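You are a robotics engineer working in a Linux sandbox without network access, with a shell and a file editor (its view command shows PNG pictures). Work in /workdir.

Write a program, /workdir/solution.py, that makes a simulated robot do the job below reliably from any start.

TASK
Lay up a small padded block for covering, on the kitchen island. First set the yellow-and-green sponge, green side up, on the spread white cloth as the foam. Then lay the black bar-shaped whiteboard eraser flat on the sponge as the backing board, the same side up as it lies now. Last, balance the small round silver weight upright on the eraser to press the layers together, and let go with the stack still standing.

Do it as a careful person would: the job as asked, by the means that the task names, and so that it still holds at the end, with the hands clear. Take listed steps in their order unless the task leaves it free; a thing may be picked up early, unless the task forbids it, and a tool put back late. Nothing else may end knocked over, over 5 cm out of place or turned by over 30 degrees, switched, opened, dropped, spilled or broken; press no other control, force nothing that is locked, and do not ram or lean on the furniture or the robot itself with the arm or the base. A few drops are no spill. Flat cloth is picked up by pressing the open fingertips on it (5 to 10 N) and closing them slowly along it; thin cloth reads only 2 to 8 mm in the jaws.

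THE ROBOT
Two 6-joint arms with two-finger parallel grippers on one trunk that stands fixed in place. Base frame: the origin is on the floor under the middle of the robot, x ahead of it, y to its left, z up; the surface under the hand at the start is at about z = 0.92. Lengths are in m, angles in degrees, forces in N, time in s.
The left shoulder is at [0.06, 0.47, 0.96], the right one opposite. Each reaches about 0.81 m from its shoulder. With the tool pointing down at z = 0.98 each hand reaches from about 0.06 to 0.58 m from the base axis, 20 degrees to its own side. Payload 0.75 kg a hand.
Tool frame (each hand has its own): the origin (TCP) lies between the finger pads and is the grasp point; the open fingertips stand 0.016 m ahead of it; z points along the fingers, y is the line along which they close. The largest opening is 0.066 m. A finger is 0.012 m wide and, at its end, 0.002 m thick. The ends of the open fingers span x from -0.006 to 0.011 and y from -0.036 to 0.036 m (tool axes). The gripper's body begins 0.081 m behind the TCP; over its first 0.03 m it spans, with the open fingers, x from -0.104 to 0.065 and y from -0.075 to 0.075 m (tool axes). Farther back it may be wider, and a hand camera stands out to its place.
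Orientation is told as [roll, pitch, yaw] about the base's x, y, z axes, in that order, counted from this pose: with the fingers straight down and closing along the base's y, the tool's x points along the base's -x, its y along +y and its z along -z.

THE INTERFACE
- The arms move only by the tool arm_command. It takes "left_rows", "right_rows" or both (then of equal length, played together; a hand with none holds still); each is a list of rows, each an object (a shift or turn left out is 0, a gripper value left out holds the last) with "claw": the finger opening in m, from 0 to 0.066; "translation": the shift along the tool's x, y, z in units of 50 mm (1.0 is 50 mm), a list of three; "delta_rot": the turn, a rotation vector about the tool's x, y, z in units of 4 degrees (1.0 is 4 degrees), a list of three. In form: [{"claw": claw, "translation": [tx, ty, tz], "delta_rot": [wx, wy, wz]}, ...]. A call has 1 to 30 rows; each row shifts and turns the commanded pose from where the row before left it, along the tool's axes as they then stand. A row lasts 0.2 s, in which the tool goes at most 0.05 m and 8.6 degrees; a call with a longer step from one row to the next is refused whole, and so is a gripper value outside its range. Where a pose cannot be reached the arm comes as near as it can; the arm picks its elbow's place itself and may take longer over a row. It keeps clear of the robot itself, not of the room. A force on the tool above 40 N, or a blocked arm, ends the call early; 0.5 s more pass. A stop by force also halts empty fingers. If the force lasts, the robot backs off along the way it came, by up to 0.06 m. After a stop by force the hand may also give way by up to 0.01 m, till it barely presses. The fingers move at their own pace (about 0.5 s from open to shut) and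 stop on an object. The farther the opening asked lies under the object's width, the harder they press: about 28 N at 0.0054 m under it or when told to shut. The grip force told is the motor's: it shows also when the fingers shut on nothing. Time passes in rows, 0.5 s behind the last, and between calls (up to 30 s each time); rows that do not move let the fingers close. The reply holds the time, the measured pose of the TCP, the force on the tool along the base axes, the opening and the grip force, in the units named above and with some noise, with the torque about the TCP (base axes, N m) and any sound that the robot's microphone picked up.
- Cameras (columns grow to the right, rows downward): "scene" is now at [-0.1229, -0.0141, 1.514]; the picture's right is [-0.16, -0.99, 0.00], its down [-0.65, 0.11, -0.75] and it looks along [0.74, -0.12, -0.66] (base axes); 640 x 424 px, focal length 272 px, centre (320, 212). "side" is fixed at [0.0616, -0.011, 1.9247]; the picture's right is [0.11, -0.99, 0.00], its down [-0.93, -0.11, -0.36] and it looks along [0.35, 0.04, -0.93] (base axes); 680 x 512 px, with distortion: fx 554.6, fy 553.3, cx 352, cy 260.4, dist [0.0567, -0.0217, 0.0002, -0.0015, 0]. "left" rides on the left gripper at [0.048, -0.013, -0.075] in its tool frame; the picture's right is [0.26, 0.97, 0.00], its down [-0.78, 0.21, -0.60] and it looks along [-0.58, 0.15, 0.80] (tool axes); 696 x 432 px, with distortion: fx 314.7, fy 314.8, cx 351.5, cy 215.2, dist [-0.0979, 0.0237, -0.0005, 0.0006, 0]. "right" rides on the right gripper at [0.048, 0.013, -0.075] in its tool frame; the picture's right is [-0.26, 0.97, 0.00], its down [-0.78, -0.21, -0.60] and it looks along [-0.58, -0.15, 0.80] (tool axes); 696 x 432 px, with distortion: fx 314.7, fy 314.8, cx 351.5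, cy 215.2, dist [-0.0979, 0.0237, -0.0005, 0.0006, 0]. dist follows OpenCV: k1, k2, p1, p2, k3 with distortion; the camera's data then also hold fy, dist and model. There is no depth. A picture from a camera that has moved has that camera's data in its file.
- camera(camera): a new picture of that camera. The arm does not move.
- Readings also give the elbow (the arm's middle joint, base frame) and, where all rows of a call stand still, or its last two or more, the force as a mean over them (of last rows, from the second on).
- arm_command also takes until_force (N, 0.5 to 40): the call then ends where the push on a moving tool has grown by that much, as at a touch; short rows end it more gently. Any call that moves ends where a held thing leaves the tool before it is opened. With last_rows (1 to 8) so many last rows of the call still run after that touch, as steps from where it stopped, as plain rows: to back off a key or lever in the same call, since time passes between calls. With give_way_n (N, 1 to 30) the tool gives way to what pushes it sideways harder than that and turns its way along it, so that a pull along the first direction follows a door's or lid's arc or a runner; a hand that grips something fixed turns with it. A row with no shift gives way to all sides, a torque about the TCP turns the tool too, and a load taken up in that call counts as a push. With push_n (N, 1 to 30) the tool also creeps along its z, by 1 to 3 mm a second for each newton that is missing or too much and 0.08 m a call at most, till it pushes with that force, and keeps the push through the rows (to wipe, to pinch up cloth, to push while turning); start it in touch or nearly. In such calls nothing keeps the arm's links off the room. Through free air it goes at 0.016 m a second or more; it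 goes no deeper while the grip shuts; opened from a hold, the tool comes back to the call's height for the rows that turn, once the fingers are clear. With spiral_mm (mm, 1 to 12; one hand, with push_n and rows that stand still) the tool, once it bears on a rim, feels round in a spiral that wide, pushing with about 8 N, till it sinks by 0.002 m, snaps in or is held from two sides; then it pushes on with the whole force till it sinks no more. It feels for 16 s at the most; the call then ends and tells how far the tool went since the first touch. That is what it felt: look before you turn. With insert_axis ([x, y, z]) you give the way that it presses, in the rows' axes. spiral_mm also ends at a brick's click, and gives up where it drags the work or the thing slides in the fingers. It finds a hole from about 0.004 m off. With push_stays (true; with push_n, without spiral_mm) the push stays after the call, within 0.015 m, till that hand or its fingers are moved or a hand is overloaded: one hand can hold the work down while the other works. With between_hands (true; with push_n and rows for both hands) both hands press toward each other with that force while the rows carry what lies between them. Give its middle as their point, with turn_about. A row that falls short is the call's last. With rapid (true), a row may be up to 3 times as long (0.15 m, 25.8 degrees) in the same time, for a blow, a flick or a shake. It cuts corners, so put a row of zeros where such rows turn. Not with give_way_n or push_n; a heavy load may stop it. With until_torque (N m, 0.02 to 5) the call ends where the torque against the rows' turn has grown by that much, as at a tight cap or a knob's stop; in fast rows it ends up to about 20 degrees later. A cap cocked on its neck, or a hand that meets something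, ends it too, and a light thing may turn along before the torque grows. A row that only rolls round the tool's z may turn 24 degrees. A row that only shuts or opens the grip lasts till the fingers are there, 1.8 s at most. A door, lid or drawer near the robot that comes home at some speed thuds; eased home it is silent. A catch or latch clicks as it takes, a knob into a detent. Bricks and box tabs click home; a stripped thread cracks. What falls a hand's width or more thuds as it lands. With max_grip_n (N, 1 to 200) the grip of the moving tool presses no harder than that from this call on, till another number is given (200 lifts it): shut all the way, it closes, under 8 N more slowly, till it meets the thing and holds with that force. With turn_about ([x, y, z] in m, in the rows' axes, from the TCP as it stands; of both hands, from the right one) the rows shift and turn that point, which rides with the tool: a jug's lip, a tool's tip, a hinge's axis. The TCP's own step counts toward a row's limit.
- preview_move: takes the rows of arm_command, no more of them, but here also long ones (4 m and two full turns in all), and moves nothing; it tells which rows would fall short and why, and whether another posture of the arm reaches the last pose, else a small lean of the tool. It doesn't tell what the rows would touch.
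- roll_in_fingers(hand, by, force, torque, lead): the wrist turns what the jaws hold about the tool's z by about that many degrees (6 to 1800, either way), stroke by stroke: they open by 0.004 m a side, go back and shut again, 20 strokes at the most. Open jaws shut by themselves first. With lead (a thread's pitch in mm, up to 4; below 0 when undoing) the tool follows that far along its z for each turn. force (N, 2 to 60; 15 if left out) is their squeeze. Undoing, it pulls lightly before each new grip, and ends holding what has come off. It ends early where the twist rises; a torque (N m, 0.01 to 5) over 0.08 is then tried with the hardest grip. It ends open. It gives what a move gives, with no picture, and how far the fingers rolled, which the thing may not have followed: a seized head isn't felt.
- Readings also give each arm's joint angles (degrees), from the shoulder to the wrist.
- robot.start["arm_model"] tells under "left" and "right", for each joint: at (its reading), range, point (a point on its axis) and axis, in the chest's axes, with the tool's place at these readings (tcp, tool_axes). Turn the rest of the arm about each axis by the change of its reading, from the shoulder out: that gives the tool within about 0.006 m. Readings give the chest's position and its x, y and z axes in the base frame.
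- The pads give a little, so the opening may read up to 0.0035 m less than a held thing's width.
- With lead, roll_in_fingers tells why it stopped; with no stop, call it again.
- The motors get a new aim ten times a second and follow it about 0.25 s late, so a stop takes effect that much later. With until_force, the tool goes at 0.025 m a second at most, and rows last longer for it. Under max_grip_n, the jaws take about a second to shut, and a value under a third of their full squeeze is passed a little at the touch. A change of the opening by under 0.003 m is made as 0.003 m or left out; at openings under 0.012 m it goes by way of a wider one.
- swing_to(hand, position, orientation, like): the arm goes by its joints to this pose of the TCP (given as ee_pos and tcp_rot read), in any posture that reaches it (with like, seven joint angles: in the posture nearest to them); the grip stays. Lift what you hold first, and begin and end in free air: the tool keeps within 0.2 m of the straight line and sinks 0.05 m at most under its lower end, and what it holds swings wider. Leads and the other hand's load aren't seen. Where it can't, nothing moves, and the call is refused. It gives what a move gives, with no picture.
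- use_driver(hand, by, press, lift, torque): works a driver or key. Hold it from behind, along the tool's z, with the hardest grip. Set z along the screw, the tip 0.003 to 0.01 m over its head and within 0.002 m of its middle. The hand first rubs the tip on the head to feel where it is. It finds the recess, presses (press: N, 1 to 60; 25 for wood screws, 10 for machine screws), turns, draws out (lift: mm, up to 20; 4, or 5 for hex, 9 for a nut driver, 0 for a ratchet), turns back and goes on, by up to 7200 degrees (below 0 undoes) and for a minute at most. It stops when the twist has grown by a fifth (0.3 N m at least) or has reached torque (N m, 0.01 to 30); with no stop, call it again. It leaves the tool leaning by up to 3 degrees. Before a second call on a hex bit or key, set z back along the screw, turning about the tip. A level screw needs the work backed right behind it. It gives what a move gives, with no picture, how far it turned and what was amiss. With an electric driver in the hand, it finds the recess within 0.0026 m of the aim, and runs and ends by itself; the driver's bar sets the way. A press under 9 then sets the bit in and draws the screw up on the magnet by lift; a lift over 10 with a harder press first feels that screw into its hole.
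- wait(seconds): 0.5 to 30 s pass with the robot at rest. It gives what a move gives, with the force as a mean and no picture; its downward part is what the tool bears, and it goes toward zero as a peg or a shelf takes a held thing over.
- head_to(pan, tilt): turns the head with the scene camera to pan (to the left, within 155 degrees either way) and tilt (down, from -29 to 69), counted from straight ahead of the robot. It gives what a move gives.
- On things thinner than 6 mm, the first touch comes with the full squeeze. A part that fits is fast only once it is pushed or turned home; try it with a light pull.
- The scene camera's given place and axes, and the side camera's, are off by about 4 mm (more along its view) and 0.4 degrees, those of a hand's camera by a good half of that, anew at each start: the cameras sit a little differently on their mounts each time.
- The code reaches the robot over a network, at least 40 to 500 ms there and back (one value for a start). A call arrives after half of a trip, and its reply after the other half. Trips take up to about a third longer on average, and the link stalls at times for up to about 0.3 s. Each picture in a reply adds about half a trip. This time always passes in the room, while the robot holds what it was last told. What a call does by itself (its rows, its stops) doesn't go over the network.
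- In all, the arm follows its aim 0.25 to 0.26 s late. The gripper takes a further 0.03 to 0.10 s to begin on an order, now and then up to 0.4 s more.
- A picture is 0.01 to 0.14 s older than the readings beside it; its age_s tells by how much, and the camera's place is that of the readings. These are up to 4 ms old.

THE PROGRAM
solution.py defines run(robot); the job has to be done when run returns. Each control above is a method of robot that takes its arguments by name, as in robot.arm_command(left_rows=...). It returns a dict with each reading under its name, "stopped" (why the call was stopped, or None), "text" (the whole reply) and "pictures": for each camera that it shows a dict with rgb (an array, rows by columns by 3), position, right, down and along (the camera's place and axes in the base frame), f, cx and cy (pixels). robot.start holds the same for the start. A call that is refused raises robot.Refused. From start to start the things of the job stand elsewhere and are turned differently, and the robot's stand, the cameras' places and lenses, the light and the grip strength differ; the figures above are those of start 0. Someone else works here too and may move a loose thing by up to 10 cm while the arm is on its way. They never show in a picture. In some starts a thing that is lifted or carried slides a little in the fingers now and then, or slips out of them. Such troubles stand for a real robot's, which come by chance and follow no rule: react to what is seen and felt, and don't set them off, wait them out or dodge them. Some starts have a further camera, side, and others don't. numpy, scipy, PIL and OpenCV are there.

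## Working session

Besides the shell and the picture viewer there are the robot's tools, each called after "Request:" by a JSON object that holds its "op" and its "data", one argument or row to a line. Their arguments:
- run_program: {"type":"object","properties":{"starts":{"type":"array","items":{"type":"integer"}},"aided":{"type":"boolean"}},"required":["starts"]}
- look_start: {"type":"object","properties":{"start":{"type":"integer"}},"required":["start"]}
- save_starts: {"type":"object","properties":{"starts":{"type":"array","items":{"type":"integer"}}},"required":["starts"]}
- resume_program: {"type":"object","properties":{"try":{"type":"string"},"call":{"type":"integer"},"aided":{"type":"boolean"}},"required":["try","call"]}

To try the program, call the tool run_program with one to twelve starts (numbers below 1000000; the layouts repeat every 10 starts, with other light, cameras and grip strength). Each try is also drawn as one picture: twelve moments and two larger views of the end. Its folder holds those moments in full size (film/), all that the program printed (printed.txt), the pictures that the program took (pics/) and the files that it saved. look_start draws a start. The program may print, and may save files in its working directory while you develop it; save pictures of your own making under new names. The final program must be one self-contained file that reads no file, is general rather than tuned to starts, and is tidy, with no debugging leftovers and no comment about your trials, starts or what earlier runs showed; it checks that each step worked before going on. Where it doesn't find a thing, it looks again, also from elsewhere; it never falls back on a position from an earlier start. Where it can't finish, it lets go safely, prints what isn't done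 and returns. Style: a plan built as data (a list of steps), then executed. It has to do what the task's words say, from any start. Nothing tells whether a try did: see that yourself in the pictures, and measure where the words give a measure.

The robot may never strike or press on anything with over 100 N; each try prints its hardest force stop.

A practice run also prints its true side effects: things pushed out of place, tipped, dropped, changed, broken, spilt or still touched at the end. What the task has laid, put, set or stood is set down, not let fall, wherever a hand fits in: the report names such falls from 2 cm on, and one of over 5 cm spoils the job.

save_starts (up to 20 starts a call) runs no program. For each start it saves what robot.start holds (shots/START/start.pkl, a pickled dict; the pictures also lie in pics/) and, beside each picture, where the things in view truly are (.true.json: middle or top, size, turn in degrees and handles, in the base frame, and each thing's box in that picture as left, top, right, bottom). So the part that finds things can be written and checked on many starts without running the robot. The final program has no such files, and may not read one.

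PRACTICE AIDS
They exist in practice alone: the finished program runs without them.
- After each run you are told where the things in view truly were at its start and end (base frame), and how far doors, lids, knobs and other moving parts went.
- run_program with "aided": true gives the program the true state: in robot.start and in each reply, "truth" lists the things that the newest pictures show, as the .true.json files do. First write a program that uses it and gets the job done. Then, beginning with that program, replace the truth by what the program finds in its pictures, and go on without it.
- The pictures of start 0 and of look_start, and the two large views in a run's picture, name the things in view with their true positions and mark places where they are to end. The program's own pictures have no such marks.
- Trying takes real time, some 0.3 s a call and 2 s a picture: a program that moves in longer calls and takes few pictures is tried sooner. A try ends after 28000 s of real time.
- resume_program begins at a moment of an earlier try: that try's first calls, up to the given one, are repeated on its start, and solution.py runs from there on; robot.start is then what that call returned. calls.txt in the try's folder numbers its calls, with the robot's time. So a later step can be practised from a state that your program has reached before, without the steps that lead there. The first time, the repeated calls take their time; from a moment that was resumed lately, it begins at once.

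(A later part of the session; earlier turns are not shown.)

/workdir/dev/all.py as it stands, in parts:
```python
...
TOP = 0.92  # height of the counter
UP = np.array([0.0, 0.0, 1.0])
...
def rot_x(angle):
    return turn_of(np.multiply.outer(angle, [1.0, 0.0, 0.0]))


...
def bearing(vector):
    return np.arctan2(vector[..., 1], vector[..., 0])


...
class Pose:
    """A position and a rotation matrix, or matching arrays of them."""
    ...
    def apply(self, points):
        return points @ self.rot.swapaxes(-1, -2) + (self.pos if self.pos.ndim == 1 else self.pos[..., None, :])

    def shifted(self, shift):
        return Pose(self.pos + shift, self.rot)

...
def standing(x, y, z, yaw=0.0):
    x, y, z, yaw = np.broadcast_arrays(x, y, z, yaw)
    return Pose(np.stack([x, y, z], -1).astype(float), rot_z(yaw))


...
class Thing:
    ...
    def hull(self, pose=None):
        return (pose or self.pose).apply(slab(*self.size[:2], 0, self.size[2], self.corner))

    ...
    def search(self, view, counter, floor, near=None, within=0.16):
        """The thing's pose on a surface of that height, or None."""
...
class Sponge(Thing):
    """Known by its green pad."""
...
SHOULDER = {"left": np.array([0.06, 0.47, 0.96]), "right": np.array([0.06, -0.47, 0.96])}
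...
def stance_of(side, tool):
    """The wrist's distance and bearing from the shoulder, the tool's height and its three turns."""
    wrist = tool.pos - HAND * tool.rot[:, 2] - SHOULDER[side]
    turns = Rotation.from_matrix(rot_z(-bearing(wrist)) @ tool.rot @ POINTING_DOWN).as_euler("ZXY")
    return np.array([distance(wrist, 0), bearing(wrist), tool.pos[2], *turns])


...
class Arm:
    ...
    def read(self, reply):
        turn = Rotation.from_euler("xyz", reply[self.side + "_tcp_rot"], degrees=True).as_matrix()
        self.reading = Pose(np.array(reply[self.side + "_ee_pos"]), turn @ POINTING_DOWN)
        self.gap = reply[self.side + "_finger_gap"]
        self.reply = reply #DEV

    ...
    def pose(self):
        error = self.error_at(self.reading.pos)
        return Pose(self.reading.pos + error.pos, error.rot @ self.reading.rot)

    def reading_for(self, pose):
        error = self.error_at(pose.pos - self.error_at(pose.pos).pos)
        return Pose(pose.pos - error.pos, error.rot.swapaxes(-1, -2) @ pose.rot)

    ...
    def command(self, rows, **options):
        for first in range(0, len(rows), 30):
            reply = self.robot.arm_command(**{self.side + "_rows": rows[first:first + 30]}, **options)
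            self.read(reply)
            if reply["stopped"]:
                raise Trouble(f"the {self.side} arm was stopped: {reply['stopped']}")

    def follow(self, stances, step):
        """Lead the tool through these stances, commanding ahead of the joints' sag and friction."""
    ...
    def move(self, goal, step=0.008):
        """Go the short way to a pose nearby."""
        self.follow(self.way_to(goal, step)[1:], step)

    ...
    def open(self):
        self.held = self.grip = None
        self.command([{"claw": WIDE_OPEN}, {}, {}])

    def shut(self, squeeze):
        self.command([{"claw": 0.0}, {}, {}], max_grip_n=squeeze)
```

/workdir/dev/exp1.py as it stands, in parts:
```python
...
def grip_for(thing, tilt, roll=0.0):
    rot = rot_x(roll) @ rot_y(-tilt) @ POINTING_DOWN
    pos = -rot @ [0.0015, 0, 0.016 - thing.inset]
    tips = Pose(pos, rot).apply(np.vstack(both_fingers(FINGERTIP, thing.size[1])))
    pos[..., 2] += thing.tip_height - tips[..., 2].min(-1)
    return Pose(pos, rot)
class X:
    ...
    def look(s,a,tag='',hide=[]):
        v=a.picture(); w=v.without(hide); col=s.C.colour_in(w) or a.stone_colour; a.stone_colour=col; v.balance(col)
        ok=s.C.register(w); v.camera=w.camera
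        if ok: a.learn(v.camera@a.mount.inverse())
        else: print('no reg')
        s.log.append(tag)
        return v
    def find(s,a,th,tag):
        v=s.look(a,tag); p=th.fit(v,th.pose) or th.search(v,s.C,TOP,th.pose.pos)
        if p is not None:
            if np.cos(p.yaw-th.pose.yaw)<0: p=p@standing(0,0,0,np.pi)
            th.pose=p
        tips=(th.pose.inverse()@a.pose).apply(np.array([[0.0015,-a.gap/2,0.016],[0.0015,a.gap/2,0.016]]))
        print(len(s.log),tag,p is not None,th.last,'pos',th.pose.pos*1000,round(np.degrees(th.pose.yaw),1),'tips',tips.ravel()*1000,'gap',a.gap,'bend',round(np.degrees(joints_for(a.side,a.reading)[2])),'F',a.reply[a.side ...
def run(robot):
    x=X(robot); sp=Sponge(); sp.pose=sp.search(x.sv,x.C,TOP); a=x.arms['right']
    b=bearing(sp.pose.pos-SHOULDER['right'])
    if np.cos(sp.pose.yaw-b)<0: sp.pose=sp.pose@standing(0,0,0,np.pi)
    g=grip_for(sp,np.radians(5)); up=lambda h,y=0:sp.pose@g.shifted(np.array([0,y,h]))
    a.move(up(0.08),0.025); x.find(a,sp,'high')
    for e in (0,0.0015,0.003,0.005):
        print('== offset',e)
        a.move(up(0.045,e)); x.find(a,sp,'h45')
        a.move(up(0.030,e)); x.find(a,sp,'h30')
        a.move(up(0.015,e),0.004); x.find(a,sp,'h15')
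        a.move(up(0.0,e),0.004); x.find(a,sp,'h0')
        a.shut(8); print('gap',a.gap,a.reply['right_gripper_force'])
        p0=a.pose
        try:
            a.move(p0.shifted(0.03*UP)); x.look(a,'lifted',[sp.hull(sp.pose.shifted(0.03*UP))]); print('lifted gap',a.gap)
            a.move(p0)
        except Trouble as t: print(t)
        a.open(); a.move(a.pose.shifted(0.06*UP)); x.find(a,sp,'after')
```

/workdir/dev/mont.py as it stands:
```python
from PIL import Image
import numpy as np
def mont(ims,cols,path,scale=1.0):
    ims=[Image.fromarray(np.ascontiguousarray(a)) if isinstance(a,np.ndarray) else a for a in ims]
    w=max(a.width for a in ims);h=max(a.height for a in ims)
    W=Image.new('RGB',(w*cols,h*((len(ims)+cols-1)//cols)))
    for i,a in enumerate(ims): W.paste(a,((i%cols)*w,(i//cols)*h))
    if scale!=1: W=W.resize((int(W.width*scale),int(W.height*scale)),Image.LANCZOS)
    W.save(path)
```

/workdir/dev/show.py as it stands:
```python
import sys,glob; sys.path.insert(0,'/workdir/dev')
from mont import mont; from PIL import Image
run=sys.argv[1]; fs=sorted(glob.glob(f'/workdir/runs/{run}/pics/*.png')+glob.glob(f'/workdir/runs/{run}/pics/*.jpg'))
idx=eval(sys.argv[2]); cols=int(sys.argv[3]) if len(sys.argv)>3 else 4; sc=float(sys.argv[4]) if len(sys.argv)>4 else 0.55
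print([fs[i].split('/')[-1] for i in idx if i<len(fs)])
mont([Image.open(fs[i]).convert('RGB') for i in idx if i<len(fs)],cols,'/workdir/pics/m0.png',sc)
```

View /workdir/pics/m0.png

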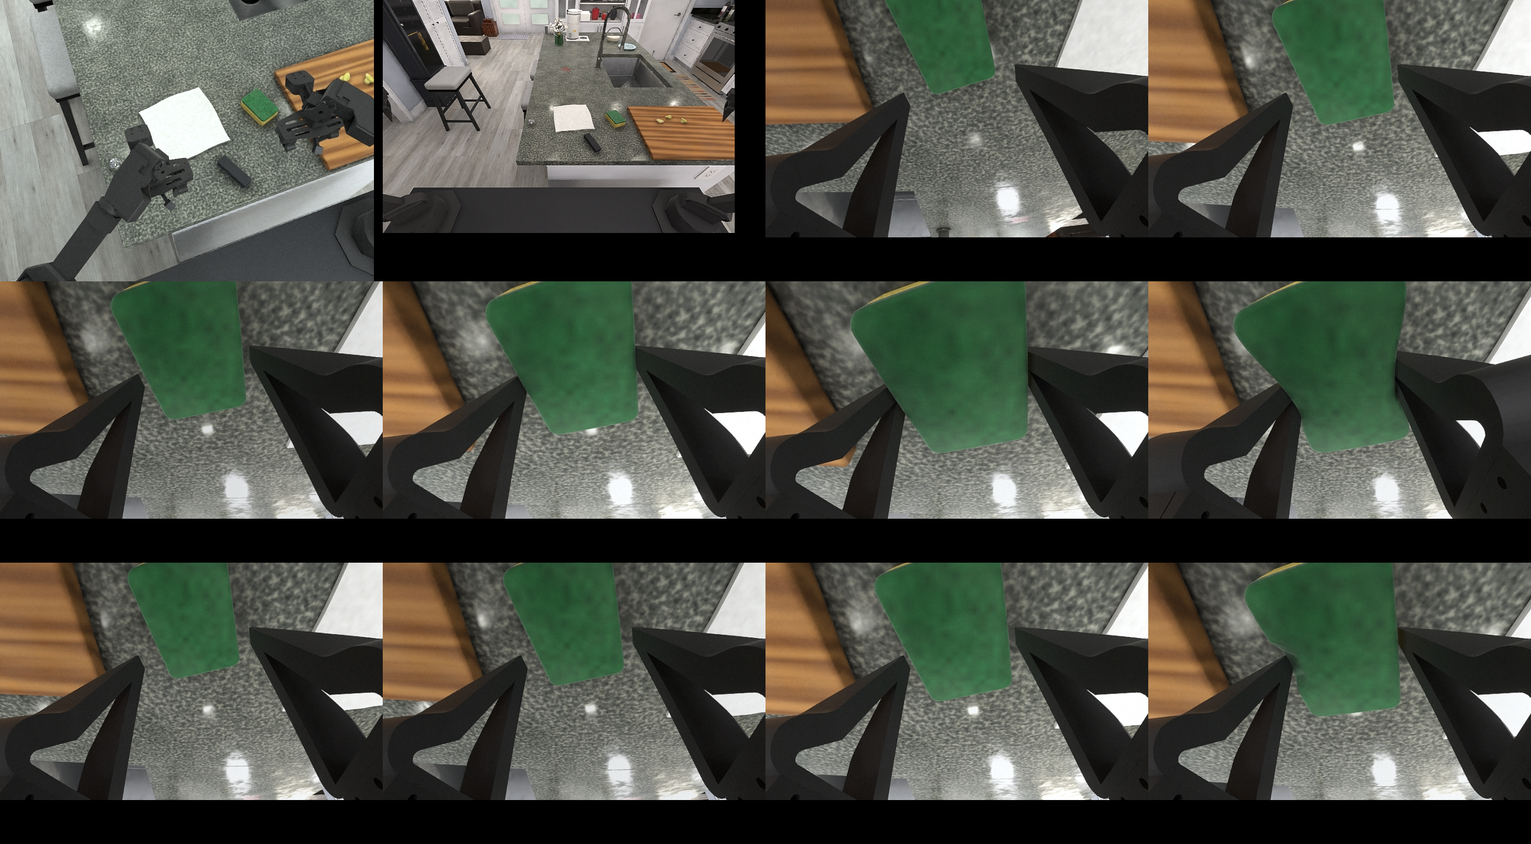

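```bash
cd /workdir; python3 dev/show.py 009_start7 'range(14,22)'; ls runs/009_start7/ runs/009_start7/film; grep -n "claw" runs/009_start7/calls.txt | head -5; sed -n 18,26p runs/009_start7/calls.txt | cut -c1-400
```

```text
['034_right.png', '036_right.png', '040_right.png', '045_right.png', '048_right.png', '050_right.png', '053_right.png', '055_right.png']
runs/009_start7/:
calls.txt
film
film.png
pics
printed.txt
solution.py

runs/009_start7/film:
00_0s.png
01_10s.png
02_15s.png
03_26s.png
04_38s.png
05_52s.png
06_57s.png
07_67s.png
08_82s.png
09_95s.png
10_101s.png
11_109s.png
18 33.7 s arm_command
19 35.3 s arm_command
20 38.3 s arm_command
21 38.5 s camera
22 40.5 s arm_command
23 40.8 s camera
24 42.7 s arm_command
25 43.1 s camera
26 45.3 s arm_command
```

View /workdir/pics/m0.png

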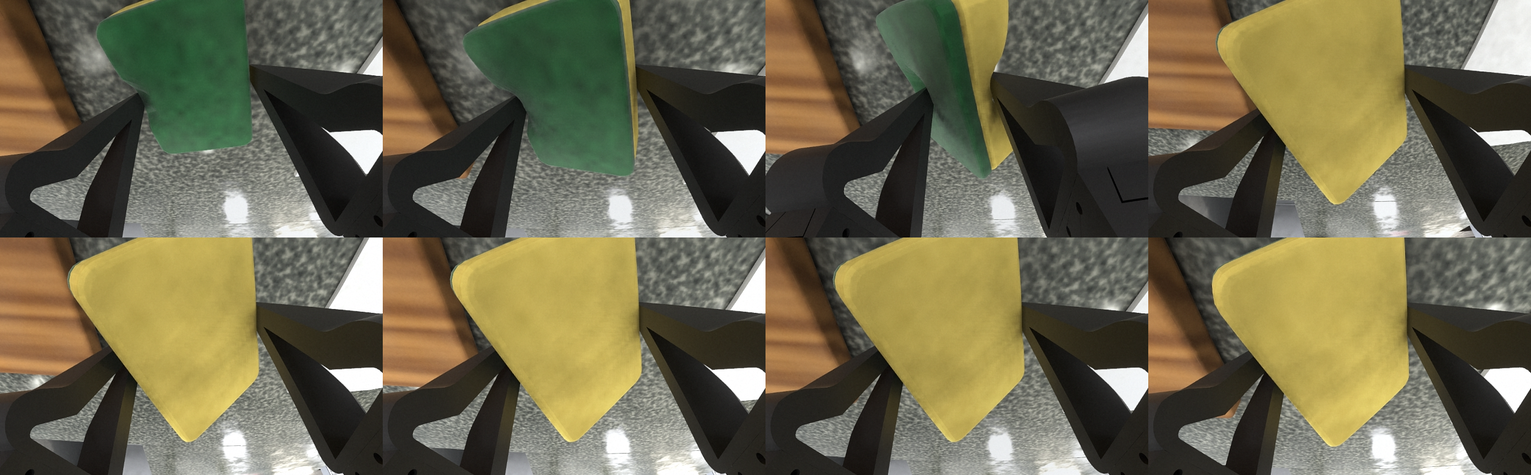

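```bash
cd /workdir; python3 - <<'E'
s=open('dev/exp1.py').read()
head=s[:s.index('def run(robot)')]
open('dev/exphead.py','w').write(head)
E
cat > dev/exp2.py <<'E'
def run(robot):
    x=X(robot); sp=Sponge(); sp.pose=sp.search(x.sv,x.C,TOP); a=x.arms['right']
    b=bearing(sp.pose.pos-SHOULDER['right'])
    if np.cos(sp.pose.yaw-b)<0: sp.pose=sp.pose@standing(0,0,0,np.pi)
    tilt=np.radians(10)
    g=grip_for(sp,tilt); up=lambda h,y=0:sp.pose@g.shifted(np.array([0,y,h]))
    def lead(side,roll,out,h):
        rot=rot_x(-side*np.radians(roll))@g.rot
        tip=np.array([0.0015,side*0.033,0.016])
        return sp.pose@Pose(np.array([g.apply(tip)[0],side*(0.033+out),0.031+h])-rot@tip,rot)
    def test_hold():
        p0=a.pose
        a.move(p0.shifted(0.03*UP)); x.look(a,'lifted',[sp.hull(sp.pose.shifted(0.03*UP))]); print('lifted gap',a.gap)
        a.move(p0); a.open(); a.move(a.pose.shifted(0.06*UP)); x.find(a,sp,'after')
    a.move(up(0.08),0.025); x.find(a,sp,'high')
    for side,e in ((1,0),(-1,0.002),(1,-0.002)):
        print('== side',side,'offset',e)
        a.move(lead(side,12,0.004+e,0.010)); x.find(a,sp,'A')
        a.move(lead(side,12,0.004+e,-0.008),0.004); x.find(a,sp,'B')
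        way=[lead(side,12,-0.002+e,-0.008),lead(side,8,-0.004+e,-0.008),lead(side,4,-0.006+e,-0.008),lead(side,0,-0.007+e,-0.010)]
        a.follow(np.array([stance_of(a.side,a.reading_for(p)) for p in way]),0.002); x.find(a,sp,'C')
        if sp.last[0]<0.85: a.move(a.pose.shifted(0.04*UP)); x.find(a,sp,'abort'); continue
        a.move(up(0.002),0.004); x.find(a,sp,'D')
        a.shut(8); print('gap',a.gap,a.reply['right_gripper_force'])
        test_hold()
    print('== drag')
    a.command([{'claw':0.036},{},{}])
    tip=np.array([0.0015,0,0.016])
    top=lambda h,d=standing(0,0,0):sp.pose@d@Pose(np.array([0,0,0.031+h])-g.rot@tip,g.rot)
    a.move(top(0.01)); x.find(a,sp,'A'); a.move(top(-0.006),0.004); x.find(a,sp,'pressed')
    d=standing(-0.05,0.01,0,0.5); a.move(top(-0.006,d),0.005); sp.pose=sp.pose@d; print('want',sp.pose.pos*1000,np.degrees(sp.pose.yaw)); x.find(a,sp,'dragged')
    a.move(top(0.03)); x.find(a,sp,'after')
    print('== pinch')
    a.command([{'claw':0.045},{},{}])
    a.move(top(0.01)); x.find(a,sp,'A'); a.move(top(-0.016),0.004); x.find(a,sp,'pressed')
    a.shut(8); print('gap',a.gap,a.reply['right_gripper_force']); x.look(a,'pinched')
    test_hold()
E
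cat dev/all.py dev/exphead.py dev/exp2.py > solution.py
```

```text
(no output)
```

Request:
{"op": "run_program", "data": {
  "starts": [7],
  "aided": true
}}

```text
start 7: the program crashed; ended at 130 s after 69 calls; force stops 0; side effects: none; picture: runs/010_start7/film.png
truly, at the start (base frame, m): sponge middle [0.496, -0.306, 0.936]; dish cloth middle [0.523, -0.082, 0.923], its own corners [[0.41, 0.007, 0.924], [0.431, -0.189, 0.923], [0.629, -0.168, 0.923], [0.607, 0.028, 0.923]], 100% lying open; whiteboard eraser middle [0.337, -0.159, 0.933], turned 25.0 degrees; napkin weight middle [0.47, 0.133, 0.933], turned -18.0 degrees; squeezed lime wedge middle [0.464, -0.52, 0.952], turned -90.0 degrees; squeezed lime wedge middle [0.494, -0.58, 0.952], turned -40.0 degrees; butcher block board middle [0.424, -0.645, 0.932], turned -90.0 degrees; squeezed lime wedge middle [0.464, -0.64, 0.952], turned 10.0 degrees
truly, at the end (base frame, m): sponge middle [0.463, -0.33, 0.936]; dish cloth middle [0.523, -0.082, 0.923], its own corners [[0.41, 0.007, 0.924], [0.431, -0.189, 0.923], [0.629, -0.168, 0.923], [0.607, 0.028, 0.923]], 100% lying open; whiteboard eraser middle [0.337, -0.159, 0.933], turned 25.0 degrees; napkin weight middle [0.47, 0.133, 0.933], turned -18.0 degrees; squeezed lime wedge middle [0.464, -0.52, 0.952], turned -90.0 degrees; squeezed lime wedge middle [0.494, -0.58, 0.952], turned -40.0 degrees; squeezed lime wedge middle [0.464, -0.64, 0.952], turned 10.0 degrees; butcher block board middle [0.424, -0.645, 0.932], turned -90.0 degrees
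7 -28.6  35.    1.3  35.7  21.4] gap 0.0657 bend 73 F [2.7, 2.4, 6.3]
16 C True (0.96, 1.0, 1.0) pos [ 516.3 -311.7  918.9] 19.9 tips [ -0.8 -33.2  22.5  -0.1  32.5  22. ] gap 0.0657 bend 73 F [2.5, 1.7, 5.8]
17 D True (0.96, 0.99, 0.97) pos [ 516.5 -311.6  919. ] 19.8 tips [  2.4 -32.9  12.1   2.5  32.8  12. ] gap 0.0657 bend 74 F [2.1, 0.4, 6.8]
gap 0.0502 5.1
lifted gap 0.0471
19 after True (1.0, 1.0, 0.95) pos [ 519.3 -313.2  918.4] 19.5 tips [  1.7 -32.7  70.4   1.   33.4  70.8] gap 0.0661 bend 65 F [-0.1, 0.5, -9.3]
== drag
20 A True (1.0, 1.0, 0.85) pos [ 518.9 -313.2  919. ] 19.4 tips [  0.2 -17.9  40.7   0.1  18.2  40.3] gap 0.0361 bend 70 F [-4.4, -1.2, 2.0]
21 pressed True (0.9, 0.99, 0.79) pos [ 520.3 -312.9  918.6] 19.4 tips [ -0.6 -18.1  27.4  -0.7  18.   27.5] gap 0.0361 bend 72 F [5.3, 2.8, 10.2]
want [ 469.8 -320.1  918.6] 48.06754413013888
22 dragged True (0.59, 0.99, 0.8) pos [ 473.4 -318.9  919.1] 48.0 tips [ -2.9 -17.1  29.   -2.7  19.   29. ] gap 0.0361 bend 84 F [17.4, 6.3, 3.8]
23 after True (1.0, 1.0, 0.9) pos [ 469.9 -321.2  919.1] 47.7 tips [  1.8 -17.2  54.4   1.5  18.9  54.7] gap 0.0361 bend 79 F [0.5, -1.0, -9.2]
== pinch
24 A True (0.93, 1.0, 0.92) pos [ 469.9 -321.2  919.4] 47.8 tips [  0.1 -21.9  39.7   0.   22.9  39.9] gap 0.0448 bend 82 F [18.0, 5.0, 1.9]
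25 pressed True (0.79, 0.97, 0.9) pos [ 472.  -319.3  918.8] 47.9 tips [ -1.  -23.8  23.5  -0.7  21.4  23. ] gap 0.0452 bend 85 F [3.5, 0.3, 12.8]
gap 0.0167 5.0
Traceback (most recent call last):
  File "solution.py", line 765, in run
    test_hold()
    ~~~~~~~~~^^
  File "solution.py", line 741, in test_hold
    a.move(p0.shifted(0.03*UP)); x.look(a,'lifted',[sp.hull(sp.pose.shifted(0.03*UP))]); print('lifted gap',a.gap)
    ~~~~~~^^^^^^^^^^^^^^^^^^^^^
  File "solution.py", line 679, in move
    self.follow(self.way_to(goal, step)[1:], step)
    ~~~~~~~~~~~^^^^^^^^^^^^^^^^^^^^^^^^^^^^^^^^^^^
  File "solution.py", line 669, in follow
    self.command(rows + [{}])
    ~~~~~~~~~~~~^^^^^^^^^^^^^
  File "solution.py", line 654, in command
    raise Trouble(f"the {self.side} arm was stopped: {reply['stopped']}")
<run_path>.Trouble: the right arm was stopped: stopped in row 7 (right hand): the held thing left the tool; the commanded pose is now the measured one
```

```bash
cd /workdir; d=$(ls -d runs/*_start7 | tail -1); head -20 $d/printed.txt; python3 dev/show.py $(basename $d) '[7,8,9,13,14,15,24,25,26,27,28,29,30,31,32,33]'
```

```text
1 high True (1.0, 1.0, 0.81) pos [ 502.3 -297.9  919.2] 18.4 tips [ 11.9 -29.3  86.7  14.7  36.7  89.1] gap 0.0661 bend 64 F [-10.8, -4.8, -1.8]
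== side 1 offset 0
2 A True (1.0, 1.0, 1.0) pos [ 503.1 -298.1  919.1] 18.7 tips [  1.6 -27.4  53.8   1.4  37.4  40.6] gap 0.0661 bend 72 F [3.7, 0.9, 7.5]
3 B True (0.98, 0.99, 1.0) pos [ 503.6 -298.   919.1] 18.6 tips [  1.1 -27.6  35.3   1.   37.   21.4] gap 0.0661 bend 74 F [3.3, 1.6, 5.8]
4 C True (0.98, 1.0, 1.0) pos [ 507.6 -304.7  919. ] 18.3 tips [  0.3 -33.4  22.8   0.3  32.7  22.3] gap 0.0661 bend 75 F [-5.6, -0.8, 1.2]
5 D True (0.96, 0.99, 0.98) pos [ 508.  -304.9  919.1] 17.9 tips [  3.3 -33.2  13.6   3.   32.9  13.6] gap 0.0661 bend 75 F [3.1, 2.5, 6.5]
gap 0.0483 5.3
lifted gap 0.0467
7 after True (1.0, 1.0, 0.94) pos [ 510.  -306.5  918.4] 18.0 tips [  2.4 -32.5  71.9   1.9  33.2  72.3] gap 0.0657 bend 66 F [-0.1, -0.1, -8.8]
== side -1 offset 0.002
8 A True (0.95, 1.0, 0.96) pos [ 510.3 -305.9  918.4] 18.1 tips [  2.9 -39.1  44.3   3.5  25.2  57.6] gap 0.0657 bend 70 F [2.5, 1.4, 6.4]
9 B True (0.94, 1.0, 0.97) pos [ 510.2 -306.   918.9] 18.2 tips [  1.5 -39.5  23.2   1.8  24.7  36.9] gap 0.0657 bend 73 F [2.6, 1.1, 7.4]
10 C True (0.96, 0.99, 0.98) pos [ 508.5 -301.7  919.1] 19.2 tips [  2.  -32.   18.9   2.6  33.7  19.1] gap 0.0657 bend 75 F [-1.4, -1.0, 2.6]
11 D True (0.98, 0.99, 0.97) pos [ 508.3 -301.3  919.3] 19.4 tips [  2.  -32.7  10.3   2.4  33.   10.4] gap 0.0657 bend 75 F [-2.7, -0.9, 1.7]
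gap 0.0479 5.3
lifted gap 0.0479
13 after True (1.0, 1.0, 0.95) pos [ 510.1 -302.9  918.9] 20.2 tips [  0.3 -32.8  71.2   1.7  32.9  71.3] gap 0.0657 bend 66 F [-0.4, -0.3, -10.0]
== side 1 offset -0.002
14 A True (1.0, 1.0, 0.97) pos [ 510.6 -303.1  918.9] 20.3 tips [  3.4 -27.6  56.3   2.8  36.7  43.2] gap 0.0657 bend 71 F [2.8, 0.9, 6.0]
15 B True (0.97, 0.99, 1.0) pos [ 510.9 -303.   919. ] 20.1 tips [  1.7 -28.6  35.    1.3  35.7  21.4] gap 0.0657 bend 73 F [2.7, 2.4, 6.3]
['013_right.png', '016_right.png', '018_right.png', '032_right.png', '035_right.png', '037_right.png', '069_right.png', '071_right.png', '075_right.png', '077_right.png', '081_right.png', '083_right.png', '086_right.png']
```

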